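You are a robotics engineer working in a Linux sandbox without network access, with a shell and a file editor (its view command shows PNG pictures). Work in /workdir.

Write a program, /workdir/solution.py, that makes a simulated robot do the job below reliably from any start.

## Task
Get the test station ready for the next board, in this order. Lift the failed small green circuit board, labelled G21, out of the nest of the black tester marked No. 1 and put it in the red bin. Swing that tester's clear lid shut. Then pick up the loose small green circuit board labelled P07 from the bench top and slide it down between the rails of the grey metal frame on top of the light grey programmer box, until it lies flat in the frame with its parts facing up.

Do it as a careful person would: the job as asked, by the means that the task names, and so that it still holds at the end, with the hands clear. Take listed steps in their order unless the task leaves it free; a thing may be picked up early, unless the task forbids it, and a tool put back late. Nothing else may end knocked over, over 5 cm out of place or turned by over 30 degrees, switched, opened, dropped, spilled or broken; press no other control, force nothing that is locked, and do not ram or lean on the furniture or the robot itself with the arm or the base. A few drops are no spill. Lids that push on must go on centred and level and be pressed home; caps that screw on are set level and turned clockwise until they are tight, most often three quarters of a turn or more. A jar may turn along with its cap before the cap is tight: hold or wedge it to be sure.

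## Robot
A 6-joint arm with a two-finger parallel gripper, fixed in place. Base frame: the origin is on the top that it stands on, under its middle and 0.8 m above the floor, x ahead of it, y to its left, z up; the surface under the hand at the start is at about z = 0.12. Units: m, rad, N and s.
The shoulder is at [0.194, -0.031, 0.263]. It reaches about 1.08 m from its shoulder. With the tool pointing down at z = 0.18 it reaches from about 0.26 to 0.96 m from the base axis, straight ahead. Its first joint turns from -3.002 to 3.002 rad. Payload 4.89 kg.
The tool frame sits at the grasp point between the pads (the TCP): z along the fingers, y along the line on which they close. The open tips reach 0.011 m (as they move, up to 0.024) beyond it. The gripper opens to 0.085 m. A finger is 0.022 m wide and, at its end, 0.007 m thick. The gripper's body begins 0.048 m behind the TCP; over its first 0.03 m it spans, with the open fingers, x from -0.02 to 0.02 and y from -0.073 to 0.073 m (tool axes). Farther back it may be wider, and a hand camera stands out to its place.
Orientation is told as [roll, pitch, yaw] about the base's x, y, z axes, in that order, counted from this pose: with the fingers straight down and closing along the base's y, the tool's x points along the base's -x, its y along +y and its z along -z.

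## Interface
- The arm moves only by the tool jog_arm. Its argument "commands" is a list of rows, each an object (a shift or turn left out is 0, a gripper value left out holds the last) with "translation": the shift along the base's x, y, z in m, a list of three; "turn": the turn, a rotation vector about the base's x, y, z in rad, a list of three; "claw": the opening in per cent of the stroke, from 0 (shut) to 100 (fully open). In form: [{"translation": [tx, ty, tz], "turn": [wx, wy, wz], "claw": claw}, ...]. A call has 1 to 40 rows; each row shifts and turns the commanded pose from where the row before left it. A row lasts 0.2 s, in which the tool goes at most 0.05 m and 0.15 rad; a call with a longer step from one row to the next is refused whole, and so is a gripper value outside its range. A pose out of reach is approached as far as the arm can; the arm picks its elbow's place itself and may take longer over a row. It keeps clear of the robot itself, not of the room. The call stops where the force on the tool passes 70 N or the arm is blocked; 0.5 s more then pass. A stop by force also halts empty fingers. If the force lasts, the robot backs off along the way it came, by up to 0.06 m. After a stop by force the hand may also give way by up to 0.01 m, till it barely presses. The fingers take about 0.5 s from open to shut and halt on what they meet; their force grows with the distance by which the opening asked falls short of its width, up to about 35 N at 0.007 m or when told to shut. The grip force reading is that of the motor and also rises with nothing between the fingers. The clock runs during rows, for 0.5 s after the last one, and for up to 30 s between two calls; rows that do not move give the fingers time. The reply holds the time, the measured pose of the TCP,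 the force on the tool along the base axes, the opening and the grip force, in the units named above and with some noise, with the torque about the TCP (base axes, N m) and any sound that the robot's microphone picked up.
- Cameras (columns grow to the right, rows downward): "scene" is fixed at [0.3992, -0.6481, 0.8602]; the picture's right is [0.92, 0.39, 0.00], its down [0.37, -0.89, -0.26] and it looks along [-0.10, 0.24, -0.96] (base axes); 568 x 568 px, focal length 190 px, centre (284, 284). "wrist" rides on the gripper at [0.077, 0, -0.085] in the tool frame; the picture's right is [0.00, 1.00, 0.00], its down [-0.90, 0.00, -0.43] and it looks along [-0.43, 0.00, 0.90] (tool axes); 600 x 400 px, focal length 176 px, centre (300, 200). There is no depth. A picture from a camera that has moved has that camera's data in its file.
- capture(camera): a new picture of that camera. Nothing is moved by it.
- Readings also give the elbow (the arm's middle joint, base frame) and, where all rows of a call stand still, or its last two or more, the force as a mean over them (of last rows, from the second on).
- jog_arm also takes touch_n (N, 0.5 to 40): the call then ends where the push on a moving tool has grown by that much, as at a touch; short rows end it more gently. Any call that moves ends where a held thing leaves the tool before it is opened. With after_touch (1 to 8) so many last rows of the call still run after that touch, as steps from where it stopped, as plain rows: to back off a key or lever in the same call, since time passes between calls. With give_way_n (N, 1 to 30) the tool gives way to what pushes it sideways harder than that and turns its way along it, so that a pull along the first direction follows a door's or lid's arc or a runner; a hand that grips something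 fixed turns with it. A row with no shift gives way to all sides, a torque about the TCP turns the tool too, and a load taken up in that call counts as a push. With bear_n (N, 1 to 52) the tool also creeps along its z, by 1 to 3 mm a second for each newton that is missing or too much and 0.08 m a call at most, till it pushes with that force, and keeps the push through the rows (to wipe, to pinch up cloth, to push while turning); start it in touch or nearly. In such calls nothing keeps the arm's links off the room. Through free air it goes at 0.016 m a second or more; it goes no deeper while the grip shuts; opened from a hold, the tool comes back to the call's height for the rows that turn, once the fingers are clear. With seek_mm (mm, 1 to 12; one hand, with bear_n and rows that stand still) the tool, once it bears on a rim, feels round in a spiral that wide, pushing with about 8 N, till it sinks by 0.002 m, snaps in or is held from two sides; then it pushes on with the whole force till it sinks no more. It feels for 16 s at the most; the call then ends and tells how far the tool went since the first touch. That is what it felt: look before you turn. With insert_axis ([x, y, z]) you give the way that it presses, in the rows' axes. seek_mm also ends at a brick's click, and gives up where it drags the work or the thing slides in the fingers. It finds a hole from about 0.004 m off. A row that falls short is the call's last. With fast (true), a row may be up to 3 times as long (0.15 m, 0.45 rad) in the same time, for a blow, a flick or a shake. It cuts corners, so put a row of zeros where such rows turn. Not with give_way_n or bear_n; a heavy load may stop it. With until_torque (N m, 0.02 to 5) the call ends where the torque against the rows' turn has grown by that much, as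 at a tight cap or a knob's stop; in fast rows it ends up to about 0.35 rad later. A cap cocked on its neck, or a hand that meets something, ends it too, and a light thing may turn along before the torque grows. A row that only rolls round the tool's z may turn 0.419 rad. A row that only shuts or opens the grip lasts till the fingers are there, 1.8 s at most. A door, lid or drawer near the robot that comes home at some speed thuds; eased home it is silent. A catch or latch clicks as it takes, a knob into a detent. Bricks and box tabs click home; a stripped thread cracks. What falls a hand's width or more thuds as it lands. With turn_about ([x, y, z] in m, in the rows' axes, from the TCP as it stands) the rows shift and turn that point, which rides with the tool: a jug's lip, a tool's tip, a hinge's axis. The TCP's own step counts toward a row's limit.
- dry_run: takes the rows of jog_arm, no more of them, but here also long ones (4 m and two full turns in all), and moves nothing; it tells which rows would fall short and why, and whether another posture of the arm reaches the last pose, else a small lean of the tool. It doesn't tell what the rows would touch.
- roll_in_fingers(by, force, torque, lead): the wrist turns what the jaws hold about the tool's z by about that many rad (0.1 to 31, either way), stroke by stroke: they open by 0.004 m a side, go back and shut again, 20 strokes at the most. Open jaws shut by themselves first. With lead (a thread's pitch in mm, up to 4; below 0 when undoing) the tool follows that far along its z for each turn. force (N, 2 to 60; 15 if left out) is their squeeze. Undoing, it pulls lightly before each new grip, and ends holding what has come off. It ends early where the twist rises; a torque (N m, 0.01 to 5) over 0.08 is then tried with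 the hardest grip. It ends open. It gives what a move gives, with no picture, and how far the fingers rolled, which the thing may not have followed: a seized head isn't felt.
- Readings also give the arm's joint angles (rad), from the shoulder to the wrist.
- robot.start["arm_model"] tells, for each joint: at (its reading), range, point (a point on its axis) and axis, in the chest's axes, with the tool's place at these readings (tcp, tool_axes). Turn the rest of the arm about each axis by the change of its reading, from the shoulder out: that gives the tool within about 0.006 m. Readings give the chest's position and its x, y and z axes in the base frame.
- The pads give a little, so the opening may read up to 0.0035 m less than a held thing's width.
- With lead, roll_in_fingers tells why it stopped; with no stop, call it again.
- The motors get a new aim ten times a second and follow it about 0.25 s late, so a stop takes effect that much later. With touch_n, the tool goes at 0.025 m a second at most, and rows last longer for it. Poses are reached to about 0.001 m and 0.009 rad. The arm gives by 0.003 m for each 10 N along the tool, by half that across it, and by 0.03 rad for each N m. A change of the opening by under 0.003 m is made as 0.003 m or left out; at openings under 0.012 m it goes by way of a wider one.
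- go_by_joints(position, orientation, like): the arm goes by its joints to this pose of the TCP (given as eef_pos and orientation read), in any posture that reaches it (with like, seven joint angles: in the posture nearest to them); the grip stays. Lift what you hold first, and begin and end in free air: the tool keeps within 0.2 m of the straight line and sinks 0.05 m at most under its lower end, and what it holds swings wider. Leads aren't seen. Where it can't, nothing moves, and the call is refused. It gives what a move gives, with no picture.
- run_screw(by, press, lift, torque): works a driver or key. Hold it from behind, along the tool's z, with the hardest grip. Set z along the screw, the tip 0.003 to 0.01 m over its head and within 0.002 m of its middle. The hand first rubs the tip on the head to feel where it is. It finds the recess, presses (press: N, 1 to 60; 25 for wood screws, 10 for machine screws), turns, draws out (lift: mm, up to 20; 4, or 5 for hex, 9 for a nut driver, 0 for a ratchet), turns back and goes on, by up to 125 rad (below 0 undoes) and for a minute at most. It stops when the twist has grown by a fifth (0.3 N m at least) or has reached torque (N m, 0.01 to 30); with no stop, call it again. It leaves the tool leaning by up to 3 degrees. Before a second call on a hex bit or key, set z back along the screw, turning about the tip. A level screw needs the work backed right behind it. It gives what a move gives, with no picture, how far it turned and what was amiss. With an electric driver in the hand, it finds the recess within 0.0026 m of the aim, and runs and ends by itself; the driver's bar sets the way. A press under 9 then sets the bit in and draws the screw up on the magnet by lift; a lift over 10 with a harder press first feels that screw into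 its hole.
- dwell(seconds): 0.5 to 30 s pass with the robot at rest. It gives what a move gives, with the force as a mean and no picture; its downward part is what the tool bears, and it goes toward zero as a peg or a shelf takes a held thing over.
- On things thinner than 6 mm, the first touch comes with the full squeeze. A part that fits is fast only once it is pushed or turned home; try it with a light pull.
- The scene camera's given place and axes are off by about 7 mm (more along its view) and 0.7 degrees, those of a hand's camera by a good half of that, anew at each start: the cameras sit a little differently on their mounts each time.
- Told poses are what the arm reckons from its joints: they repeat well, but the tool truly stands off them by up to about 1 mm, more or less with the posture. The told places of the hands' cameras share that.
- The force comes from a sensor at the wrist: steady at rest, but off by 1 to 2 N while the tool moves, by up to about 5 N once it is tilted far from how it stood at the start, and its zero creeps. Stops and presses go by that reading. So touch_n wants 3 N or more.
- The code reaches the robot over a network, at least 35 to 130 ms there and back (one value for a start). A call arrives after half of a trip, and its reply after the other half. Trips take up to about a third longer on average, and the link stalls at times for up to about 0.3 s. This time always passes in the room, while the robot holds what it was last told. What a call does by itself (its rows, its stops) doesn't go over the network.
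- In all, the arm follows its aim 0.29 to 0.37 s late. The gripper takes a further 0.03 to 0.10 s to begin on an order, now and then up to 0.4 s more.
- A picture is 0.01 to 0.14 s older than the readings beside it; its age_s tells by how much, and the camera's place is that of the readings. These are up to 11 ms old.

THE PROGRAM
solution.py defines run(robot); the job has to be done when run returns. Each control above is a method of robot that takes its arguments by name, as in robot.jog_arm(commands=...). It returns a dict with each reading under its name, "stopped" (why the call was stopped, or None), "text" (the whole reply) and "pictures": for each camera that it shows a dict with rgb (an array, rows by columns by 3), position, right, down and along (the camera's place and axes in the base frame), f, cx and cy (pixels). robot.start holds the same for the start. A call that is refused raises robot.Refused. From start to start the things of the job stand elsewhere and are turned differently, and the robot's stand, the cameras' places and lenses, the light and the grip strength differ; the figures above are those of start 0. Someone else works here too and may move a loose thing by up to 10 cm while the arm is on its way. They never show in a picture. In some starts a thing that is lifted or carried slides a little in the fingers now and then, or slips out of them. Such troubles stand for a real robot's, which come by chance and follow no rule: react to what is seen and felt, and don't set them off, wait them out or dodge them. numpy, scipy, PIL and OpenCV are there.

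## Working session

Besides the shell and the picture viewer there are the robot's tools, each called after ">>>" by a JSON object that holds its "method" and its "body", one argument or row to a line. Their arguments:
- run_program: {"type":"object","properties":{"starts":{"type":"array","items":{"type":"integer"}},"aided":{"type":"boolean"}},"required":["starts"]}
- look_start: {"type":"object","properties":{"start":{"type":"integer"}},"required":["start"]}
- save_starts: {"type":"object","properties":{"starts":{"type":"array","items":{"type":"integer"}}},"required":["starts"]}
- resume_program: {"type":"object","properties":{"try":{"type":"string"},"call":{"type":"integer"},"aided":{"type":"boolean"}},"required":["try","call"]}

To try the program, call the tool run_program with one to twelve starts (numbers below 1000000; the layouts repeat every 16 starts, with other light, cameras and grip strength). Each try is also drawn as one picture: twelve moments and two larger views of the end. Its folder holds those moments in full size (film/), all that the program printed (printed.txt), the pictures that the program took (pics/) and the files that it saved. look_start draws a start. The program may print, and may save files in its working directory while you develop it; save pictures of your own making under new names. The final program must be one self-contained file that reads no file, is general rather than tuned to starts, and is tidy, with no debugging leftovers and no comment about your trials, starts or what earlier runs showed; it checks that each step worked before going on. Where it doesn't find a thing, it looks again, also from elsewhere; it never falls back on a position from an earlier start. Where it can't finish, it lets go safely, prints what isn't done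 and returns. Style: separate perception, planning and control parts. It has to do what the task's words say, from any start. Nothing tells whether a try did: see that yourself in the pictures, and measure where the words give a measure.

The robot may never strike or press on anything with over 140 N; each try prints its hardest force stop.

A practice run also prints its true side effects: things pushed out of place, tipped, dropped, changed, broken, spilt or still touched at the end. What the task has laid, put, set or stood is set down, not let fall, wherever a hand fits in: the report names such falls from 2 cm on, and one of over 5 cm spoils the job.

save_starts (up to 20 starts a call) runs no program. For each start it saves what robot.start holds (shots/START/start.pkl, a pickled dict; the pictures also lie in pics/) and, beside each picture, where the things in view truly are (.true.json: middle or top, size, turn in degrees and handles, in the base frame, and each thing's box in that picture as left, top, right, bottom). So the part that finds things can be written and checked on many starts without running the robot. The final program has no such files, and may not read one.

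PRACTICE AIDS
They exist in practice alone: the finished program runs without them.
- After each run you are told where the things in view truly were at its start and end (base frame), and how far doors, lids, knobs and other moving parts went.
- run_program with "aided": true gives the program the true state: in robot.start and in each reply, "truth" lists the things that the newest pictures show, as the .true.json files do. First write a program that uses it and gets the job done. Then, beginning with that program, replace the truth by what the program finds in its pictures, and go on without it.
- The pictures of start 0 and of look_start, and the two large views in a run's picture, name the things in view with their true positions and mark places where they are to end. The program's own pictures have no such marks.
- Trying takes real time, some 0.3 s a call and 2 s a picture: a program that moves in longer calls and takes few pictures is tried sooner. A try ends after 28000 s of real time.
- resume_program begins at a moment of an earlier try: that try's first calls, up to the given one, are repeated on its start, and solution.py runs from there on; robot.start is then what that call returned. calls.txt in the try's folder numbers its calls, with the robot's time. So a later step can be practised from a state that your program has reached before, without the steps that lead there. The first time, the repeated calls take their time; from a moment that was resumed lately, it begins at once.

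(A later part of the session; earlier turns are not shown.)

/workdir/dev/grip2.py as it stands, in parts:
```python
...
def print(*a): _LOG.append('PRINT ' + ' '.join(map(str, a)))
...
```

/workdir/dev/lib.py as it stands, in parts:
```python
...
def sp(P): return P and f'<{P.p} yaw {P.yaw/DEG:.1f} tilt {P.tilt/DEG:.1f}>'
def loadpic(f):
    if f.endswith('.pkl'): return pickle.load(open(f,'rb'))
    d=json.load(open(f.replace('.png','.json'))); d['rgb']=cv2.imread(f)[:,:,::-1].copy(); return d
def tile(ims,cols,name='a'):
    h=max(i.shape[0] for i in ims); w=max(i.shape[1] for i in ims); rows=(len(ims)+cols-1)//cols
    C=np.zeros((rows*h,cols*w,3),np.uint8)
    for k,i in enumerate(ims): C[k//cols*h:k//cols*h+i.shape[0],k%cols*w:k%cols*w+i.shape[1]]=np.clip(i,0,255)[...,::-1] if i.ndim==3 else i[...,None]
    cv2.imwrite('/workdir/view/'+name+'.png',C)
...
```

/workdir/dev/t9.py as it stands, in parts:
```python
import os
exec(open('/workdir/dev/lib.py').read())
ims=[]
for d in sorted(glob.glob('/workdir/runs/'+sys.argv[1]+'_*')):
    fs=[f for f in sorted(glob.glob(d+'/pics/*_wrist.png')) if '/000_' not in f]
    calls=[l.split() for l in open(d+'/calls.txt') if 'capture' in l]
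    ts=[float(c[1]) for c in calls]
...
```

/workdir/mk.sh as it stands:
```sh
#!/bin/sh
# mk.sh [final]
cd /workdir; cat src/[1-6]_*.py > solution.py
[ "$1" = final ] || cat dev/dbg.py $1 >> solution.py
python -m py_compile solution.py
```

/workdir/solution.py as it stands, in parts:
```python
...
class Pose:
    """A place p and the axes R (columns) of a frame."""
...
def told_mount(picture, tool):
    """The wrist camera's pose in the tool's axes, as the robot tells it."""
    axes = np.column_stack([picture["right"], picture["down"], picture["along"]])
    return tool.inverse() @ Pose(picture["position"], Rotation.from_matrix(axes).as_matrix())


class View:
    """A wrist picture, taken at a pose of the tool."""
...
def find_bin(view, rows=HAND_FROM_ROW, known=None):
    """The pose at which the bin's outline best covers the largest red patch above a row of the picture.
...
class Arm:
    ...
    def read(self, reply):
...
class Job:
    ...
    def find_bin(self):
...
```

View /workdir/view/s121.png

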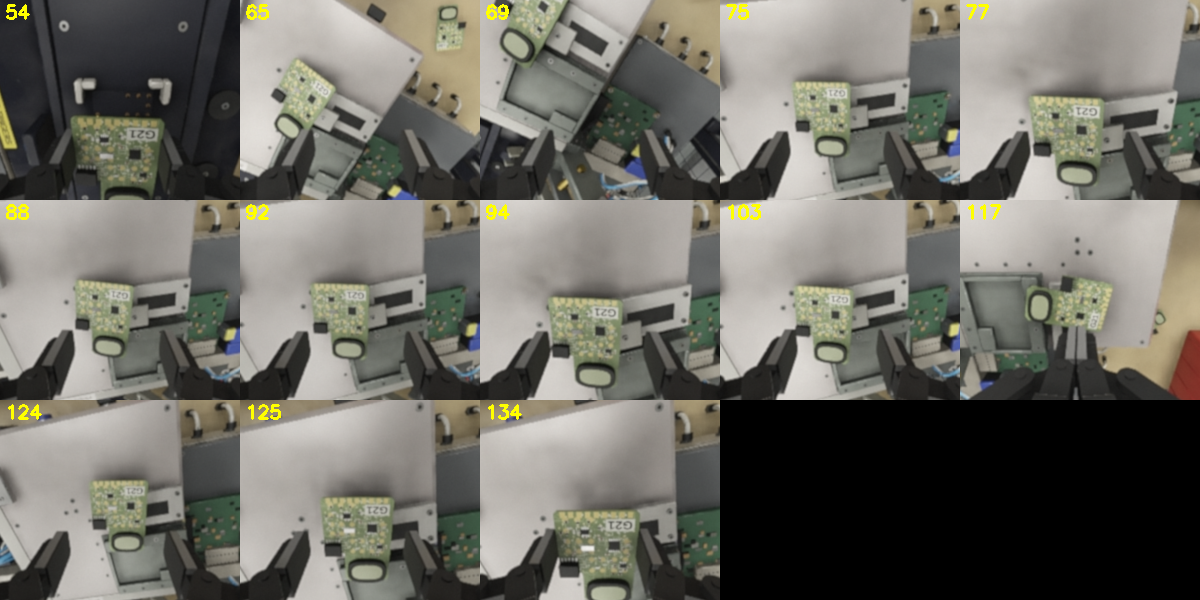

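>>> {"method": "run_program", "body": {
  "starts": [124,125,126,127,128,129,130,131,132,133]
}}

```text
start 124: the program ran to its end; ended at 149 s after 107 calls; force stops 0; side effects: none; picture: runs/049_start124/film.png
truly, at the start (base frame, m): circuit board middle [0.064, -0.728, 0.147], turned 180.0 degrees; reject bin middle [0.47, -0.031, 0.063], turned -179.0 degrees; far tester lid middle [0.25, -0.727, 0.202], turned to 128.0 degrees (shut 0.0, open 128.0); circuit board middle [0.32, -0.231, 0.005], turned 180.0 degrees; programmer nest top [0.201, -0.462, 0.204], turned -90.0 degrees; far tester probe nest middle [0.075, -0.716, 0.129], slid to -0.0 (shut 0.0, open 0.004); tray clamp pad middle [0.182, -0.901, 0.439], slid to -0.0 (shut 0.0, open 0.02); far tester power switch middle [-0.074, -0.763, 0.136], turned to 90.0 degrees (shut 0.0, open 90.0)
truly, at the end (base frame, m): circuit board middle [0.487, -0.03, 0.009], turned 92.0 degrees; reject bin middle [0.47, -0.031, 0.063], turned -179.0 degrees; far tester lid middle [0.083, -0.727, 0.169], turned to -0.0 degrees (shut 0.0, open 128.0); circuit board middle [0.201, -0.462, 0.209], turned -90.0 degrees; programmer nest top [0.201, -0.462, 0.204], turned -90.0 degrees; far tester probe nest middle [0.075, -0.716, 0.129], slid to -0.0 (shut 0.0, open 0.004); tray clamp pad middle [0.182, -0.901, 0.439], slid to -0.0 (shut 0.0, open 0.02)
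truly, parts that move: far tester lid turns from 0 (shut) to 128 (open) degrees: 128 at the start, -0 to 128 on the way, -0 at the end; far tester probe nest slides from 0 (shut) to 4 (open) mm: -0 at the start, -0 to -0 on the way, -0 at the end; tray clamp pad slides from 0 (shut) to 20 (open) mm: -0 at the start, -0 to -0 on the way, -0 at the end; far tester power switch turns from 0 (shut) to 90 (open) degrees: 90 at the start, 90 to 90 on the way, 90 at the end; near tester lid turns from 0 (shut) to 128 (open) degrees: 128 at the start, 128 to 128 on the way, 128 at the end; far tester start button slides from 0 (shut) to 4 (open) mm: -0 at the start, -0 to -0 on the way, -0 at the end; far tester reset button slides from 0 (shut) to 4 (open) mm: -0 at the start, -0 to -0 on the way, -0 at the end; air shut-off lever turns from 0 (shut) to 90 (open) degrees: 0 at the start, 0 to 0 on the way, 0 at the end
P07: board P07 is not where it was seen
The job is done.

start 125: the program ran to its end; ended at 138 s after 97 calls; force stops 0; side effects: none; picture: runs/049_start125/film.png
truly, at the start (base frame, m): circuit board middle [0.164, -0.728, 0.147], turned 180.0 degrees; reject bin middle [0.35, 0.052, 0.063], turned -91.0 degrees; far tester lid middle [0.35, -0.727, 0.202], turned to 128.0 degrees (shut 0.0, open 128.0); circuit board middle [0.429, -0.176, 0.005], turned -105.0 degrees; programmer nest top [0.301, -0.462, 0.204], turned -90.0 degrees; turner head middle [-0.224, -0.566, 0.154], turned to 0.0 degrees (shut 0.0, open 180.0); turner jaw middle [-0.241, -0.517, 0.155], slid to -0.0 (shut 0.0, open 0.009); far tester power switch middle [0.026, -0.763, 0.136], turned to 90.0 degrees (shut 0.0, open 90.0); far tester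 start button middle [-0.038, -0.772, 0.131], slid to -0.0 (shut 0.0, open 0.004); far tester reset button middle [-0.038, -0.818, 0.131], slid to -0.0 (shut 0.0, open 0.004); far tester probe nest middle [0.175, -0.716, 0.129], slid to -0.0 (shut 0.0, open 0.004)
truly, at the end (base frame, m): reject bin middle [0.35, 0.052, 0.063], turned -91.0 degrees; far tester lid middle [0.184, -0.727, 0.169], turned to -0.0 degrees (shut 0.0, open 128.0); circuit board middle [0.301, -0.462, 0.209], turned -90.0 degrees; programmer nest top [0.301, -0.462, 0.204], turned -90.0 degrees; far tester probe nest middle [0.175, -0.716, 0.129], slid to -0.0 (shut 0.0, open 0.004); thing middle [0.48, -0.322, 0.028], turned 180.0 degrees; tray clamp pad middle [0.282, -0.901, 0.439], slid to -0.0 (shut 0.0, open 0.02)
truly, parts that move: far tester lid turns from 0 (shut) to 128 (open) degrees: 128 at the start, -0 to 128 on the way, -0 at the end; turner head turns from 0 (shut) to 180 (open) degrees: 0 at the start, 0 to 0 on the way, 0 at the end; turner jaw slides from 0 (shut) to 9 (open) mm: -0 at the start, -0 to -0 on the way, -0 at the end; far tester power switch turns from 0 (shut) to 90 (open) degrees: 90 at the start, 90 to 90 on the way, 90 at the end; far tester start button slides from 0 (shut) to 4 (open) mm: -0 at the start, -0 to -0 on the way, -0 at the end; far tester reset button slides from 0 (shut) to 4 (open) mm: -0 at the start, -0 to -0 on the way, -0 at the end; far tester probe nest slides from 0 (shut) to 4 (open) mm: -0 at the start, -0 to -0 on the way, -0 at the end; tray clamp pad slides from 0 (shut) to 20 (open) mm: -0 at the start, -0 to -0 on the way, -0 at the end
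The job is done.

start 126: the program ran to its end; ended at 152 s after 101 calls; force stops 0; side effects: none; picture: runs/049_start126/film.png
truly, at the start (base frame, m): circuit board middle [0.114, -0.728, 0.147], turned 180.0 degrees; reject bin middle [0.477, 0.068, 0.063], turned 118.0 degrees; far tester lid middle [0.3, -0.727, 0.202], turned to 128.0 degrees (shut 0.0, open 128.0); circuit board middle [0.37, -0.206, 0.005], turned 180.0 degrees; programmer nest top [0.251, -0.462, 0.204], turned -90.0 degrees
truly, at the end (base frame, m): reject bin middle [0.477, 0.068, 0.063], turned 118.0 degrees; far tester lid middle [0.134, -0.727, 0.169], turned to -0.0 degrees (shut 0.0, open 128.0); circuit board middle [0.251, -0.462, 0.209], turned -90.0 degrees; programmer nest top [0.251, -0.462, 0.204], turned -90.0 degrees; far tester probe nest middle [0.125, -0.716, 0.129], slid to -0.0 (shut 0.0, open 0.004); thing middle [0.43, -0.322, 0.028], turned 180.0 degrees; tray clamp pad middle [0.232, -0.901, 0.439], slid to -0.0 (shut 0.0, open 0.02)
truly, parts that move: far tester lid turns from 0 (shut) to 128 (open) degrees: 128 at the start, -0 to 128 on the way, -0 at the end; tray clamp pad slides from 0 (shut) to 20 (open) mm: -0 at the start, -0 to -0 on the way, -0 at the end; far tester probe nest slides from 0 (shut) to 4 (open) mm: -0 at the start, -0 to -0 on the way, -0 at the end; far tester power switch turns from 0 (shut) to 90 (open) degrees: 90 at the start, 90 to 90 on the way, 90 at the end; programmer power switch turns from 0 (shut) to 90 (open) degrees: 90 at the start, 90 to 90 on the way, 90 at the end; near tester lid turns from 0 (shut) to 128 (open) degrees: 128 at the start, 128 to 128 on the way, 128 at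 the end; near tester probe nest slides from 0 (shut) to 4 (open) mm: -0 at the start, -0 to -0 on the way, -0 at the end; far tester start button slides from 0 (shut) to 4 (open) mm: -0 at the start, -0 to -0 on the way, -0 at the end
The job is done.

start 127: the program ran to its end; ended at 144 s after 102 calls; force stops 0; side effects: none; picture: runs/049_start127/film.png
truly, at the start (base frame, m): circuit board middle [0.164, -0.728, 0.147], turned 180.0 degrees; reject bin middle [0.57, 0.092, 0.063], turned 24.0 degrees; far tester lid middle [0.35, -0.727, 0.202], turned to 128.0 degrees (shut 0.0, open 128.0); circuit board middle [0.42, -0.23, 0.005], turned 180.0 degrees; programmer nest top [0.301, -0.462, 0.204], turned -90.0 degrees; far tester start button middle [-0.038, -0.772, 0.131], slid to -0.0 (shut 0.0, open 0.004); far tester reset button middle [-0.038, -0.818, 0.131], slid to -0.0 (shut 0.0, open 0.004); turner head middle [-0.225, -0.566, 0.154], turned to 0.0 degrees (shut 0.0, open 180.0); far tester power switch middle [0.026, -0.763, 0.136], turned to 90.0 degrees (shut 0.0, open 90.0); turner jaw middle [-0.242, -0.517, 0.155], slid to -0.0 (shut 0.0, open 0.009); far tester probe nest middle [0.175, -0.716, 0.129], slid to -0.0 (shut 0.0, open 0.004)
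truly, at the end (base frame, m): circuit board middle [0.559, 0.083, 0.009], turned -66.0 degrees; reject bin middle [0.57, 0.092, 0.063], turned 24.0 degrees; far tester lid middle [0.183, -0.727, 0.169], turned to -0.0 degrees (shut 0.0, open 128.0); circuit board middle [0.301, -0.461, 0.209], turned -90.0 degrees; programmer nest top [0.301, -0.462, 0.204], turned -90.0 degrees; programmer power switch middle [0.285, -0.266, 0.103], turned to 90.0 degrees (shut 0.0, open 90.0); far tester probe nest middle [0.175, -0.716, 0.129], slid to -0.0 (shut 0.0, open 0.004); thing middle [0.425, -0.323, 0.028], turned 180.0 degrees; thing middle [0.48, -0.323, 0.028], turned 180.0 degrees
truly, parts that move: far tester lid turns from 0 (shut) to 128 (open) degrees: 128 at the start, -0 to 128 on the way, -0 at the end; far tester start button slides from 0 (shut) to 4 (open) mm: -0 at the start, -0 to -0 on the way, -0 at the end; far tester reset button slides from 0 (shut) to 4 (open) mm: -0 at the start, -0 to -0 on the way, -0 at the end; turner head turns from 0 (shut) to 180 (open) degrees: 0 at the start, 0 to 0 on the way, 0 at the end; far tester power switch turns from 0 (shut) to 90 (open) degrees: 90 at the start, 90 to 90 on the way, 90 at the end; turner jaw slides from 0 (shut) to 9 (open) mm: -0 at the start, -0 to -0 on the way, -0 at the end; far tester probe nest slides from 0 (shut) to 4 (open) mm: -0 at the start, -0 to -0 on the way, -0 at the end; programmer power switch turns from 0 (shut) to 90 (open) degrees: 90 at the start, 90 to 90 on the way, 90 at the end
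The job is done.

start 128: the program ran to its end; ended at 163 s after 115 calls; force stops 0; side effects: reject bin was pushed out of place; picture: runs/049_start128/film.png
truly, at the start (base frame, m): circuit board middle [0.164, -0.728, 0.147], turned 180.0 degrees; reject bin middle [0.461, 0.007, 0.063], turned 64.0 degrees; far tester lid middle [0.35, -0.727, 0.202], turned to 128.0 degrees (shut 0.0, open 128.0); circuit board middle [0.436, -0.177, 0.005], turned -26.0 degrees; programmer nest top [0.301, -0.462, 0.204], turned -90.0 degrees
truly, at the end (base frame, m): circuit board middle [0.412, 0.019, 0.009], turned -19.0 degrees; reject bin middle [0.408, 0.032, 0.063], turned 64.0 degrees; far tester lid middle [0.184, -0.727, 0.169], turned to -0.0 degrees (shut 0.0, open 128.0); circuit board middle [0.302, -0.462, 0.209], turned -90.0 degrees; programmer nest top [0.301, -0.462, 0.204], turned -90.0 degrees; far tester probe nest middle [0.175, -0.716, 0.129], slid to -0.0 (shut 0.0, open 0.004); thing middle [0.48, -0.322, 0.028], turned 180.0 degrees; tray clamp pad middle [0.282, -0.901, 0.439], slid to -0.0 (shut 0.0, open 0.02)
truly, parts that move: far tester lid turns from 0 (shut) to 128 (open) degrees: 128 at the start, -0 to 128 on the way, -0 at the end; far tester probe nest slides from 0 (shut) to 4 (open) mm: -0 at the start, -0 to 0.6 on the way, -0 at the end; tray clamp pad slides from 0 (shut) to 20 (open) mm: -0 at the start, -0 to -0 on the way, -0 at the end; far tester power switch turns from 0 (shut) to 90 (open) degrees: 90 at the start, 90 to 90 on the way, 90 at the end; programmer power switch turns from 0 (shut) to 90 (open) degrees: 90 at the start, 90 to 90 on the way, 90 at the end; near tester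 lid turns from 0 (shut) to 128 (open) degrees: 128 at the start, 128 to 128 on the way, 128 at the end; near tester probe nest slides from 0 (shut) to 4 (open) mm: -0 at the start, -0 to -0 on the way, -0 at the end; far tester reset button slides from 0 (shut) to 4 (open) mm: -0 at the start, -0 to -0 on the way, -0 at the end
G21: the board slipped out of the fingers
G21: it fell into its place and was not set down
P07: the board slipped out of the fingers
The job is done.

start 129: the program ran to its end; ended at 210 s after 145 calls; force stops 0; side effects: none; picture: runs/049_start129/film.png
truly, at the start (base frame, m): circuit board middle [0.064, -0.778, 0.147], turned 180.0 degrees; reject bin middle [0.455, -0.003, 0.063], turned -38.0 degrees; far tester lid middle [0.25, -0.777, 0.202], turned to 128.0 degrees (shut 0.0, open 128.0); circuit board middle [0.305, -0.236, 0.005], turned -87.0 degrees; programmer nest top [0.201, -0.512, 0.204], turned -90.0 degrees; near tester lid middle [0.44, 0.313, 0.202], turned to 128.0 degrees (shut 0.0, open 128.0)
truly, at the end (base frame, m): circuit board middle [0.441, 0.006, 0.009], turned -127.0 degrees; reject bin middle [0.455, -0.003, 0.063], turned -38.0 degrees; far tester lid middle [0.084, -0.777, 0.169], turned to -0.0 degrees (shut 0.0, open 128.0); circuit board middle [0.201, -0.511, 0.209], turned -90.0 degrees; programmer nest top [0.201, -0.512, 0.204], turned -90.0 degrees; far tester probe nest middle [0.075, -0.766, 0.129], slid to -0.0 (shut 0.0, open 0.004); thing middle [0.325, -0.372, 0.028], turned 180.0 degrees; thing middle [0.38, -0.372, 0.028], turned 180.0 degrees
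truly, parts that move: far tester lid turns from 0 (shut) to 128 (open) degrees: 128 at the start, -0 to 128 on the way, -0 at the end; near tester lid turns from 0 (shut) to 128 (open) degrees: 128 at the start, 128 to 128 on the way, 128 at the end; programmer power switch turns from 0 (shut) to 90 (open) degrees: 90 at the start, 90 to 90 on the way, 90 at the end; far tester probe nest slides from 0 (shut) to 4 (open) mm: -0 at the start, -0 to 0.4 on the way, -0 at the end; far tester power switch turns from 0 (shut) to 90 (open) degrees: 90 at the start, 90 to 90 on the way, 90 at the end; far tester start button slides from 0 (shut) to 4 (open) mm: -0 at the start, -0 to -0 on the way, -0 at the end; far tester reset button slides from 0 (shut) to 4 (open) mm: -0 at the start, -0 to -0 on the way, -0 at the end; air shut-off lever turns from 0 (shut) to 90 (open) degrees: 0 at the start, 0 to 0 on the way, 0 at the end
P07: the board slipped out of the fingers
The job is done.

start 130: the program ran to its end; ended at 163 s after 117 calls; force stops 0; side effects: none; picture: runs/049_start130/film.png
truly, at the start (base frame, m): circuit board middle [0.164, -0.728, 0.147], turned 180.0 degrees; reject bin middle [0.309, 0.074, 0.063], turned 14.0 degrees; far tester lid middle [0.35, -0.727, 0.202], turned to 128.0 degrees (shut 0.0, open 128.0); circuit board middle [0.42, -0.197, 0.005], turned -87.0 degrees; programmer nest top [0.301, -0.462, 0.204], turned -90.0 degrees; turner head middle [-0.224, -0.566, 0.154], turned to 0.0 degrees (shut 0.0, open 180.0); turner jaw middle [-0.241, -0.517, 0.155], slid to -0.0 (shut 0.0, open 0.009)
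truly, at the end (base frame, m): circuit board middle [0.302, 0.072, 0.009], turned -76.0 degrees; reject bin middle [0.309, 0.074, 0.063], turned 14.0 degrees; far tester lid middle [0.184, -0.727, 0.169], turned to -0.0 degrees (shut 0.0, open 128.0); circuit board middle [0.301, -0.462, 0.209], turned -90.0 degrees; programmer nest top [0.301, -0.462, 0.204], turned -90.0 degrees; far tester probe nest middle [0.175, -0.716, 0.129], slid to -0.0 (shut 0.0, open 0.004); thing middle [0.48, -0.322, 0.028], turned 180.0 degrees; tray clamp pad middle [0.282, -0.901, 0.439], slid to -0.0 (shut 0.0, open 0.02)
truly, parts that move: far tester lid turns from 0 (shut) to 128 (open) degrees: 128 at the start, -0 to 128 on the way, -0 at the end; turner head turns from 0 (shut) to 180 (open) degrees: 0 at the start, 0 to 0 on the way, 0 at the end; turner jaw slides from 0 (shut) to 9 (open) mm: -0 at the start, -0 to -0 on the way, -0 at the end; far tester probe nest slides from 0 (shut) to 4 (open) mm: -0 at the start, -0 to -0 on the way, -0 at the end; tray clamp pad slides from 0 (shut) to 20 (open) mm: -0 at the start, -0 to -0 on the way, -0 at the end; far tester power switch turns from 0 (shut) to 90 (open) degrees: 90 at the start, 90 to 90 on the way, 90 at the end; programmer power switch turns from 0 (shut) to 90 (open) degrees: 90 at the start, 90 to 90 on the way, 90 at the end; near tester power switch turns from 0 (shut) to 90 (open) degrees: 90 at the start, 90 to 90 on the way, 90 at the end
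G21: the board slipped out of the fingers
The job is done.

start 131: the program ran to its end; ended at 217 s after 152 calls; force stops 0; side effects: none; picture: runs/049_start131/film.png
truly, at the start (base frame, m): circuit board middle [0.164, -0.778, 0.147], turned 180.0 degrees; reject bin middle [0.362, 0.022, 0.063], turned 132.0 degrees; far tester lid middle [0.35, -0.777, 0.202], turned to 128.0 degrees (shut 0.0, open 128.0); circuit board middle [0.405, -0.171, 0.005], turned 120.0 degrees; programmer nest top [0.301, -0.512, 0.204], turned -90.0 degrees
truly, at the end (base frame, m): circuit board middle [0.354, 0.029, 0.009], turned -137.0 degrees; reject bin middle [0.362, 0.022, 0.063], turned 132.0 degrees; far tester lid middle [0.184, -0.777, 0.169], turned to -0.0 degrees (shut 0.0, open 128.0); circuit board middle [0.3, -0.511, 0.209], turned -89.0 degrees; programmer nest top [0.301, -0.512, 0.204], turned -90.0 degrees; far tester probe nest middle [0.175, -0.766, 0.129], slid to -0.0 (shut 0.0, open 0.004); thing middle [0.48, -0.372, 0.028], turned 180.0 degrees; tray clamp pad middle [0.282, -0.951, 0.439], slid to -0.0 (shut 0.0, open 0.02)
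truly, parts that move: far tester lid turns from 0 (shut) to 128 (open) degrees: 128 at the start, -0 to 128 on the way, -0 at the end; far tester probe nest slides from 0 (shut) to 4 (open) mm: -0 at the start, -0 to 0.4 on the way, -0 at the end; turner jaw switch turns from 0 (shut) to 90 (open) degrees: 0 at the start, 0 to 0 on the way, 0 at the end; far tester power switch turns from 0 (shut) to 90 (open) degrees: 90 at the start, 90 to 90 on the way, 90 at the end; tray clamp pad slides from 0 (shut) to 20 (open) mm: -0 at the start, -0 to -0 on the way, -0 at the end; near tester lid turns from 0 (shut) to 128 (open) degrees: 128 at the start, 128 to 128 on the way, 128 at the end; programmer power switch turns from 0 (shut) to 90 (open) degrees: 90 at the start, 90 to 90 on the way, 90 at the end; near tester probe nest slides from 0 (shut) to 4 (open) mm: -0 at the start, -0 to -0 on the way, -0 at the end
G21: the board slipped out of the fingers
G21: the fingers did not get hold of board G21
G21: the fingers did not get hold of board G21
The job is done.

start 132: the program ran to its end; ended at 170 s after 128 calls; force stops 0; side effects: none; picture: runs/049_start132/film.png
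truly, at the start (base frame, m): circuit board middle [0.114, -0.728, 0.147], turned 180.0 degrees; reject bin middle [0.308, 0.097, 0.063], turned 86.0 degrees; far tester lid middle [0.3, -0.727, 0.202], turned to 128.0 degrees (shut 0.0, open 128.0); circuit board middle [0.37, -0.241, 0.005], turned 180.0 degrees; programmer nest top [0.251, -0.462, 0.204], turned -90.0 degrees
truly, at the end (base frame, m): circuit board middle [0.332, 0.083, 0.009], turned -2.0 degrees; reject bin middle [0.308, 0.097, 0.063], turned 86.0 degrees; far tester lid middle [0.134, -0.727, 0.169], turned to -0.0 degrees (shut 0.0, open 128.0); circuit board middle [0.251, -0.463, 0.209], turned -91.0 degrees; programmer nest top [0.251, -0.462, 0.204], turned -90.0 degrees; far tester probe nest middle [0.125, -0.716, 0.129], slid to -0.0 (shut 0.0, open 0.004); thing middle [0.375, -0.322, 0.028], turned 180.0 degrees; thing middle [0.43, -0.322, 0.028], turned 180.0 degrees; thing middle [0.485, -0.322, 0.028], turned 180.0 degrees
truly, parts that move: far tester lid turns from 0 (shut) to 128 (open) degrees: 128 at the start, -0 to 128 on the way, -0 at the end; far tester probe nest slides from 0 (shut) to 4 (open) mm: -0 at the start, -0 to -0 on the way, -0 at the end; far tester power switch turns from 0 (shut) to 90 (open) degrees: 90 at the start, 90 to 90 on the way, 90 at the end; near tester lid turns from 0 (shut) to 128 (open) degrees: 128 at the start, 128 to 128 on the way, 128 at the end; programmer power switch turns from 0 (shut) to 90 (open) degrees: 90 at the start, 90 to 90 on the way, 90 at the end; near tester probe nest slides from 0 (shut) to 4 (open) mm: -0 at the start, -0 to -0 on the way, -0 at the end; near tester power switch turns from 0 (shut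) to 90 (open) degrees: 90 at the start, 90 to 90 on the way, 90 at the end; near tester reset button slides from 0 (shut) to 4 (open) mm: -0 at the start, -0 to -0 on the way, -0 at the end
P07: board P07 is not where it was seen
P07: the board slipped out of the fingers
The job is done.

start 133: the program ran to its end; ended at 150 s after 98 calls; force stops 0; side effects: none; picture: runs/049_start133/film.png
truly, at the start (base frame, m): circuit board middle [0.114, -0.728, 0.147], turned 180.0 degrees; reject bin middle [0.505, 0.144, 0.063], turned -11.0 degrees; far tester lid middle [0.3, -0.727, 0.202], turned to 128.0 degrees (shut 0.0, open 128.0); circuit board middle [0.378, -0.146, 0.005], turned 153.0 degrees; programmer nest top [0.251, -0.462, 0.204], turned -90.0 degrees; programmer power switch middle [0.235, -0.266, 0.103], turned to 90.0 degrees (shut 0.0, open 90.0)
truly, at the end (base frame, m): circuit board middle [0.488, 0.144, 0.009], turned -99.0 degrees; reject bin middle [0.505, 0.144, 0.063], turned -11.0 degrees; far tester lid middle [0.134, -0.727, 0.169], turned to -0.0 degrees (shut 0.0, open 128.0); circuit board middle [0.251, -0.462, 0.209], turned -90.0 degrees; programmer nest top [0.251, -0.462, 0.204], turned -90.0 degrees; far tester probe nest middle [0.125, -0.716, 0.129], slid to -0.0 (shut 0.0, open 0.004); thing middle [0.375, -0.322, 0.028], turned 180.0 degrees; thing middle [0.43, -0.322, 0.028], turned 180.0 degrees; tray clamp pad middle [0.232, -0.901, 0.439], slid to -0.0 (shut 0.0, open 0.02)
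truly, parts that move: far tester lid turns from 0 (shut) to 128 (open) degrees: 128 at the start, -0 to 128 on the way, -0 at the end; programmer power switch turns from 0 (shut) to 90 (open) degrees: 90 at the start, 90 to 90 on the way, 90 at the end; tray clamp pad slides from 0 (shut) to 20 (open) mm: -0 at the start, -0 to -0 on the way, -0 at the end; far tester probe nest slides from 0 (shut) to 4 (open) mm: -0 at the start, -0 to 0.4 on the way, -0 at the end; far tester power switch turns from 0 (shut) to 90 (open) degrees: 90 at the start, 90 to 90 on the way, 90 at the end; near tester lid turns from 0 (shut) to 128 (open) degrees: 128 at the start, 128 to 128 on the way, 128 at the end; near tester probe nest slides from 0 (shut) to 4 (open) mm: -0 at the start, -0 to -0 on the way, -0 at the end; far tester start button slides from 0 (shut) to 4 (open) mm: -0 at the start, -0 to -0 on the way, -0 at the end
The job is done.
```

```bash
cd /workdir && cp solution.py dev/final_v5.py && rm -rf src_v5 && cp -r src src_v5 && python - <<'E'
exec(open('/workdir/dev/lib.py').read())
d='/workdir/runs/049_start128'
fs=[f for f in sorted(glob.glob(d+'/pics/*_wrist.png')) if '/000_' not in f]
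cs=[l.split() for l in open(d+'/calls.txt') if 'capture' in l]
ims=[]
for f,c in zip(fs,cs):
    t=float(c[1]); p=loadpic(f)
    if 53<t:
        b=find_bin(View(p,Pose(p['position'],np.column_stack([p['right'],p['down'],p['along']])),Pose()))
        print(c[0],t,np.round(p['position'],3),np.round(p['along'],2),sp(b))
        im=cv2.resize(p['rgb'][:330,60:540],(320,220),interpolation=cv2.INTER_AREA); cv2.putText(im,'%.0f'%t,(5,18),cv2.FONT_HERSHEY_SIMPLEX,.6,(255,255,0),2); ims.append(im)
tile(ims[:12],4,'s128')
E
sed -n 40,62p runs/049_start128/calls.txt | tr '\n' ';'
```

```text
39 54.1 [ 0.169 -0.637  0.264] [-0.01 -0.42 -0.91] None
46 65.5 [ 0.428 -0.067  0.29 ] [ 0.08  0.15 -0.99] <[0.4581 0.0061 0.    ] yaw 64.7 tilt 0.0>
51 70.8 [ 0.427 -0.067  0.295] [ 0.08  0.15 -0.99] None
68 105.5 [ 0.363 -0.222  0.405] [ 0.43  0.   -0.9 ] <[0.4053 0.0343 0.    ] yaw 63.8 tilt 0.0>
72 110.5 [ 0.394 -0.262  0.405] [ 0.19  0.39 -0.9 ] <[0.4104 0.0317 0.    ] yaw 64.3 tilt 0.0>
74 114.0 [ 0.395 -0.261  0.165] [ 0.2   0.38 -0.9 ] None
76 115.7 [ 0.394 -0.263  0.124] [ 0.2   0.39 -0.9 ] None
82 124.2 [ 0.395 -0.262  0.131] [ 0.19  0.39 -0.9 ] None
92 137.1 [ 0.209 -0.464  0.397] [ 0.43  0.   -0.9 ] <[0.4095 0.0353 0.    ] yaw 63.8 tilt 0.0>
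97 142.3 [ 0.167 -0.406  0.378] [ 0.42 -0.06 -0.9 ] <[0.4096 0.0358 0.    ] yaw 63.7 tilt 0.0>
99 144.1 [ 0.167 -0.408  0.337] [ 0.43 -0.06 -0.9 ] <[0.41   0.0367 0.    ] yaw 63.8 tilt 0.0>
105 152.5 [ 0.167 -0.407  0.34 ] [ 0.42 -0.06 -0.9 ] <[0.4098 0.0371 0.    ] yaw 64.0 tilt 0.0>
108 154.6 [ 0.198 -0.459  0.344] [ 0.42 -0.04 -0.91] <[0.3893 0.0965 0.    ] yaw -26.0 tilt 0.0>
111 158.1 [ 0.198 -0.458  0.32 ] [ 0.42 -0.04 -0.9 ] None
114 161.0 [ 0.197 -0.458  0.37 ] [ 0.42 -0.04 -0.9 ] <[0.4092 0.037  0.    ] yaw 64.5 tilt 0.0>
40 54.6 s dry_run;41 56.3 s jog_arm;42 56.5 s dry_run;43 59.4 s jog_arm;44 59.7 s dry_run;45 65.4 s jog_arm;46 65.5 s capture;47 67.3 s jog_arm;48 68.2 s jog_arm;49 69.4 s jog_arm;50 70.7 s jog_arm;51 70.8 s capture;52 73.5 s jog_arm;53 73.7 s dry_run;54 80.4 s jog_arm;55 84.3 s jog_arm;56 85.5 s jog_arm;57 92.4 s jog_arm;58 93.3 s jog_arm;59 94.3 s jog_arm;60 95.2 s jog_arm;61 96.2 s jog_arm;62 97.1 s jog_arm;
```

View /workdir/view/s128.png

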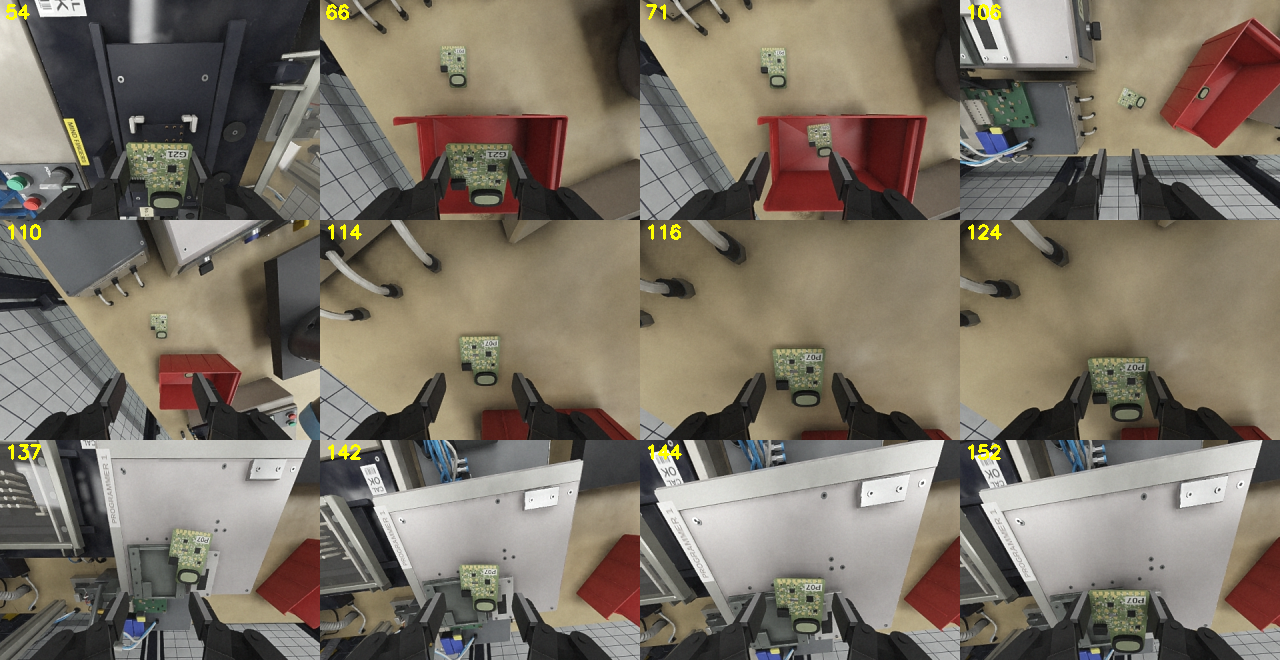

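```bash
cd /workdir && cat > solution.py <<'E'
def run(robot):
    def show(tag, r):
        t = robot.capture(camera="wrist").get("truth") or []
        print(tag, r["time"], r["eef_pos"], r["force"], r["opening"], (r["stopped"] or "")[:60],
              [(x["name"][:3], x["centre"], x.get("yaw")) for x in t if x["name"] in ("reject bin", "circuit board") and x["centre"][1] > -0.1])
    show("start", robot.start)
    show("dwell", robot.dwell(seconds=1))
    show("dwell", robot.dwell(seconds=3))
E
cp solution.py dev/probe.py
```

```text
(no output)
```

>>> {"method": "resume_program", "body": {
  "try": "049_start128",
  "call": 46,
  "aided": true
}}

```text
start 128: the program ran to its end; ended at 71 s after 5 calls; force stops 0; side effects: board g is still touched; picture: runs/050_start128/film.png
truly, at the start (base frame, m): circuit board middle [0.164, -0.728, 0.147], turned 180.0 degrees; reject bin middle [0.461, 0.007, 0.063], turned 64.0 degrees; far tester lid middle [0.35, -0.727, 0.202], turned to 128.0 degrees (shut 0.0, open 128.0); circuit board middle [0.436, -0.177, 0.005], turned -26.0 degrees; programmer nest top [0.301, -0.462, 0.204], turned -90.0 degrees
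truly, at the end (base frame, m): circuit board middle [0.458, -0.006, 0.175], turned -26.0 degrees; reject bin middle [0.461, 0.007, 0.063], turned 64.0 degrees; far tester lid middle [0.35, -0.727, 0.202], turned to 128.0 degrees (shut 0.0, open 128.0); circuit board middle [0.436, -0.177, 0.005], turned -26.0 degrees; programmer nest top [0.301, -0.462, 0.204], turned -90.0 degrees; thing middle [0.425, -0.322, 0.028], turned 180.0 degrees; thing middle [0.48, -0.322, 0.028], turned 180.0 degrees; thing middle [0.535, -0.322, 0.028], turned 180.0 degrees; near tester lid middle [0.54, 0.363, 0.202], turned to 128.0 degrees (shut 0.0, open 128.0); near tester probe nest middle [0.365, 0.374, 0.129], slid to -0.0 (shut 0.0, open 0.004); near tester power switch middle [0.216, 0.327, 0.136], turned to 90.0 degrees (shut 0.0, open 90.0)
truly, parts that move: far tester lid turns from 0 (shut) to 128 (open) degrees: 128 at the start, 128 to 128 on the way, 128 at the end; far tester probe nest slides from 0 (shut) to 4 (open) mm: -0 at the start, -0 to 0.6 on the way, -0 at the end; tray clamp pad slides from 0 (shut) to 20 (open) mm: -0 at the start, -0 to -0 on the way, -0 at the end; turner jaw switch turns from 0 (shut) to 90 (open) degrees: 0 at the start, 0 to 0 on the way, 0 at the end; far tester power switch turns from 0 (shut) to 90 (open) degrees: 90 at the start, 90 to 90 on the way, 90 at the end; turner swing switch turns from 0 (shut) to 90 (open) degrees: 0 at the start, 0 to 0 on the way, 0 at the end; near tester lid turns from 0 (shut) to 128 (open) degrees: 128 at the start, 128 to 128 on the way, 128 at the end; near tester probe nest slides from 0 (shut) to 4 (open) mm: -0 at the start, -0 to -0 on the way, -0 at the end
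start 65.5 [0.4513, -0.0194, 0.1876] [-0.5, -0.5, -0.1] 0.0562  [('cir', [0.458, -0.006, 0.175], -26.0), ('rej', [0.461, 0.007, 0.063], 64.0)]
dwell 67.3 [0.4513, -0.0195, 0.1877] [-0.4, -0.5, 0.2] 0.0562  [('cir', [0.458, -0.006, 0.175], -26.0), ('rej', [0.461, 0.007, 0.063], 64.0)]
dwell 71.1 [0.4513, -0.0195, 0.1877] [-0.3, -0.4, 0.2] 0.0562  [('cir', [0.458, -0.006, 0.175], -26.0), ('rej', [0.461, 0.007, 0.063], 64.0)]
```

>>> {"method": "resume_program", "body": {
  "try": "049_start128",
  "call": 47,
  "aided": true
}}

```text
start 128: the program ran to its end; ended at 73 s after 5 calls; force stops 0; side effects: board g is still touched; picture: runs/051_start128/film.png
truly, at the start (base frame, m): circuit board middle [0.164, -0.728, 0.147], turned 180.0 degrees; reject bin middle [0.461, 0.007, 0.063], turned 64.0 degrees; far tester lid middle [0.35, -0.727, 0.202], turned to 128.0 degrees (shut 0.0, open 128.0); circuit board middle [0.436, -0.177, 0.005], turned -26.0 degrees; programmer nest top [0.301, -0.462, 0.204], turned -90.0 degrees
truly, at the end (base frame, m): circuit board middle [0.457, -0.007, 0.126], turned -26.0 degrees; reject bin middle [0.461, 0.007, 0.063], turned 64.0 degrees; far tester lid middle [0.35, -0.727, 0.202], turned to 128.0 degrees (shut 0.0, open 128.0); circuit board middle [0.436, -0.177, 0.005], turned -26.0 degrees; programmer nest top [0.301, -0.462, 0.204], turned -90.0 degrees; thing middle [0.535, -0.322, 0.028], turned 180.0 degrees; near tester lid middle [0.54, 0.363, 0.202], turned to 128.0 degrees (shut 0.0, open 128.0); near tester probe nest middle [0.365, 0.374, 0.129], slid to -0.0 (shut 0.0, open 0.004)
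truly, parts that move: far tester lid turns from 0 (shut) to 128 (open) degrees: 128 at the start, 128 to 128 on the way, 128 at the end; near tester lid turns from 0 (shut) to 128 (open) degrees: 128 at the start, 128 to 128 on the way, 128 at the end; near tester probe nest slides from 0 (shut) to 4 (open) mm: -0 at the start, -0 to -0 on the way, -0 at the end; near tester power switch turns from 0 (shut) to 90 (open) degrees: 90 at the start, 90 to 90 on the way, 90 at the end
start 67.3 [0.4504, -0.0201, 0.1384] [-0.7, -1.1, -0.6] 0.0562  [('cir', [0.456, -0.007, 0.126], -26.0), ('rej', [0.461, 0.007, 0.063], 64.0)]
dwell 69.1 [0.4502, -0.0198, 0.1385] [-0.6, -0.9, -0.3] 0.0562  [('cir', [0.457, -0.007, 0.126], -26.0), ('rej', [0.461, 0.007, 0.063], 64.0)]
dwell 72.9 [0.4502, -0.0198, 0.1385] [-0.6, -0.7, -0.1] 0.0562  [('cir', [0.457, -0.007, 0.126], -26.0), ('rej', [0.461, 0.007, 0.063], 64.0)]
```

```bash
cd /workdir && ./mk.sh final && cmp solution.py dev/final_v5.py && echo restored
```

```text
restored
```

```bash
cd /workdir && sed -i 's/    show("dwell", robot.dwell(seconds=3))//' dev/probe.py && cp dev/probe.py solution.py
```

```text
(no output)
```

>>> {"method": "resume_program", "body": {
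  "try": "049_start128",
  "call": 50,
  "aided": true
}}

```text
start 128: the program ran to its end; ended at 73 s after 3 calls; force stops 0; side effects: board g was dropped, not set down; circuit board was let fall 12 cm into its place; picture: runs/052_start128/film.png
truly, at the start (base frame, m): circuit board middle [0.164, -0.728, 0.147], turned 180.0 degrees; reject bin middle [0.461, 0.007, 0.063], turned 64.0 degrees; far tester lid middle [0.35, -0.727, 0.202], turned to 128.0 degrees (shut 0.0, open 128.0); circuit board middle [0.436, -0.177, 0.005], turned -26.0 degrees; programmer nest top [0.301, -0.462, 0.204], turned -90.0 degrees
truly, at the end (base frame, m): circuit board middle [0.449, -0.013, 0.009], turned -30.0 degrees; reject bin middle [0.461, 0.007, 0.063], turned 64.0 degrees; far tester lid middle [0.35, -0.727, 0.202], turned to 128.0 degrees (shut 0.0, open 128.0); circuit board middle [0.436, -0.177, 0.005], turned -26.0 degrees; programmer nest top [0.301, -0.462, 0.204], turned -90.0 degrees; thing middle [0.425, -0.322, 0.028], turned 180.0 degrees; thing middle [0.48, -0.322, 0.028], turned 180.0 degrees; thing middle [0.535, -0.322, 0.028], turned 180.0 degrees; near tester lid middle [0.54, 0.363, 0.202], turned to 128.0 degrees (shut 0.0, open 128.0); near tester probe nest middle [0.365, 0.374, 0.129], slid to -0.0 (shut 0.0, open 0.004); near tester power switch middle [0.216, 0.327, 0.136], turned to 90.0 degrees (shut 0.0, open 90.0)
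truly, parts that move: far tester lid turns from 0 (shut) to 128 (open) degrees: 128 at the start, 128 to 128 on the way, 128 at the end; near tester lid turns from 0 (shut) to 128 (open) degrees: 128 at the start, 128 to 128 on the way, 128 at the end; near tester probe nest slides from 0 (shut) to 4 (open) mm: -0 at the start, -0 to -0 on the way, -0 at the end; near tester power switch turns from 0 (shut) to 90 (open) degrees: 90 at the start, 90 to 90 on the way, 90 at the end
start 71.1 [0.4503, -0.0198, 0.1929] [-0.3, -0.2, -0.4] 0.0616  [('cir', [0.449, -0.013, 0.009], -30.0), ('rej', [0.461, 0.007, 0.063], 64.0)]
dwell 72.9 [0.4503, -0.0198, 0.1927] [-0.2, -0.2, -0.3] 0.0616  [('cir', [0.449, -0.013, 0.009], -30.0), ('rej', [0.461, 0.007, 0.063], 64.0)]
```

```bash
cd /workdir && ./mk.sh
```

```text
(no output)
```

>>> {"method": "run_program", "body": {
  "starts": [128],
  "aided": true
}}

```text
start 128: the program ran to its end; ended at 144 s after 99 calls; force stops 0; side effects: none; picture: runs/053_start128/film.png
truly, at the start (base frame, m): circuit board middle [0.164, -0.728, 0.147], turned 180.0 degrees; reject bin middle [0.461, 0.007, 0.063], turned 64.0 degrees; far tester lid middle [0.35, -0.727, 0.202], turned to 128.0 degrees (shut 0.0, open 128.0); circuit board middle [0.436, -0.177, 0.005], turned -26.0 degrees; programmer nest top [0.301, -0.462, 0.204], turned -90.0 degrees
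truly, at the end (base frame, m): circuit board middle [0.46, 0.0, 0.009], turned -24.0 degrees; reject bin middle [0.461, 0.007, 0.063], turned 64.0 degrees; far tester lid middle [0.184, -0.727, 0.169], turned to -0.0 degrees (shut 0.0, open 128.0); circuit board middle [0.301, -0.462, 0.209], turned -90.0 degrees; programmer nest top [0.301, -0.462, 0.204], turned -90.0 degrees; far tester probe nest middle [0.175, -0.716, 0.129], slid to -0.0 (shut 0.0, open 0.004); thing middle [0.48, -0.322, 0.028], turned 180.0 degrees; tray clamp pad middle [0.282, -0.901, 0.439], slid to -0.0 (shut 0.0, open 0.02)
truly, parts that move: far tester lid turns from 0 (shut) to 128 (open) degrees: 128 at the start, -0 to 128 on the way, -0 at the end; far tester probe nest slides from 0 (shut) to 4 (open) mm: -0 at the start, -0 to -0 on the way, -0 at the end; tray clamp pad slides from 0 (shut) to 20 (open) mm: -0 at the start, -0 to -0 on the way, -0 at the end; far tester power switch turns from 0 (shut) to 90 (open) degrees: 90 at the start, 90 to 90 on the way, 90 at the end; programmer power switch turns from 0 (shut) to 90 (open) degrees: 90 at the start, 90 to 90 on the way, 90 at the end; near tester lid turns from 0 (shut) to 128 (open) degrees: 128 at the start, 128 to 128 on the way, 128 at the end; near tester probe nest slides from 0 (shut) to 4 (open) mm: -0 at the start, -0 to -0 on the way, -0 at the end; far tester reset button slides from 0 (shut) to 4 (open) mm: -0 at the start, -0 to -0 on the way, -0 at the end
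The job is done.
```

```bash
cd /workdir && ./mk.sh final && cmp solution.py dev/final_v5.py && echo restored; f=$(ls -d runs/*start128 | tail -1); echo $f; sed -n '/pick(G21)/,/take_handle/p' $f/log.txt | cut -c1-230 | head -34
```

```text
restored
runs/053_start128
pick(G21) -> True
  #41 t=55.1 n=5 [0.175, -0.6176, 0.1744] [0, 0, -91] F[0.2, 0.4, 0.0] op 0.0562 
  #43 t=58.6 n=13 [0.2416, -0.3868, 0.2551] [0, 0, -91] F[-0.1, 0.5, -0.2] op 0.0562 
  #45 t=64.6 n=25 [0.4501, -0.0201, 0.1885] [0, 16, 64] F[-0.4, -0.3, -0.4] op 0.0562 
  #46 pic c [0.455, -0.009, 0.172] -26.0 29 r [0.461, 0.007, 0.063] 64.0  c [0.436, -0.177, 0.005] -26.0 
sight_held_board(<0.4558 -0.0093 0.1726 yaw -26.7 tilt 16.6>) -> <0.4546 -0.0119 0.1671 yaw -26.5 tilt 29.5>
find_bin(209, <0.4629 0.0062 0.0000 yaw 64.0 tilt 0.0>) -> <0.4629 0.0062 0.0000 yaw 64.0 tilt 0.0>
  #48 t=66.7 n=3 [0.455, -0.0114, 0.1957] [0, 8, 64] F[-0.5, -0.3, -0.3] op 0.0562 
  #49 pic c [0.461, 0.002, 0.181] -26.0 22 r [0.461, 0.007, 0.063] 64.0  c [0.436, -0.177, 0.005] -26.0 
sight_held_board(<0.4607 -0.0008 0.1757 yaw -26.9 tilt 22.0>) -> <0.4608 -0.0008 0.1757 yaw -27.0 tilt 22.0>
find_bin(209, <0.4629 0.0062 0.0000 yaw 64.0 tilt 0.0>) -> <0.4629 0.0062 0.0000 yaw 64.0 tilt 0.0>
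  #50 t=69.4 n=7 [0.4541, -0.0109, 0.0655] [0, 8, 64] F[-1.0, 0.3, -0.9] op 0.0562 
  #51 t=71.1 n=5 [0.4546, -0.0109, 0.0408] [0, 8, 64] F[-0.4, 0.1, -0.1] op 0.0562 
feel(<0.4546 -0.0109 0.0406 yaw 64.0 tilt 172.0>, 0.0060) -> 0.0002
  #52 t=72.3 n=1 [0.4546, -0.0109, 0.0409] [0, 8, 64] F[-0.3, 0.2, 0.4] op 0.067 
  #53 t=74.6 n=8 [0.4544, -0.0104, 0.1958] [0, 8, 64] F[-0.3, 0.5, -0.5] op 0.067 
  #54 pic c [0.46, 0.0, 0.009] -24.0  r [0.461, 0.007, 0.063] 64.0  c [0.436, -0.177, 0.005] -26.0 
find_bin(218, <0.4629 0.0062 0.0000 yaw 64.0 tilt 0.0>) -> <0.4629 0.0062 0.0000 yaw 64.0 tilt 0.0>
put_in_bin() -> None
  #55 pic c [0.46, 0.0, 0.009] -24.0  r [0.461, 0.007, 0.063] 64.0  c [0.436, -0.177, 0.005] -26.0 
sight_board(F<0.4603 -0.0001 0.0040 yaw -26.4 tilt 0.0>) -> F<0.4611 -0.0007 0.0040 yaw -24.4 tilt 0.0>
read_label(<0.4611 -0.0007 0.0040 yaw -24.4 tilt 0.0>, [G21, P07]) -> G21
find_board(G21) -> F<0.4611 -0.0007 0.0040 yaw -24.4 tilt 0.0>
  #56 t=76.2 n=1 [0.4545, -0.0103, 0.1956] [0, 8, 64] F[0.1, 0.3, -0.3] op 0.0238 
  #58 t=82.9 n=29 [0.4641, -0.6989, 0.305] [-32, -17, -81] F[-0.1, -0.3, -0.2] op 0.0238 
  #59 t=86.8 n=14 [0.4267, -0.725, 0.2387] [-32, -17, -80] F[-0.4, -0.7, -1.1] op 0.0238 
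feel(<0.4269 -0.7259 0.2398 yaw -90.4 tilt 144.5>, 0.0060) -> 0.0014
  #60 t=88.0 n=1 [0.4255, -0.7252, 0.2394] [-32, -17, -80] F[-3.0, 0.5, 1.2] op 0.0076 
take_handle(2.2340) -> True
```

```bash
cd /workdir && ls runs/049_start128/film; python - <<'E'
exec(open('/workdir/dev/lib.py').read())
d='/workdir/runs/049_start128'
fs=[f for f in sorted(glob.glob(d+'/pics/*_wrist.png')) if '/000_' not in f]
cs=[l.split() for l in open(d+'/calls.txt') if 'capture' in l]
tile([cv2.resize(loadpic(f)['rgb'][90:400,130:530],None,fx=1.4,fy=1.4) for f,c in zip(fs,cs) if c[0] in('46','51')],2,'s128')
E
```

```text
00_0s.png
01_12s.png
02_24s.png
03_44s.png
04_56s.png
05_71s.png
06_85s.png
07_98s.png
08_114s.png
09_136s.png
10_152s.png
11_163s.png
```

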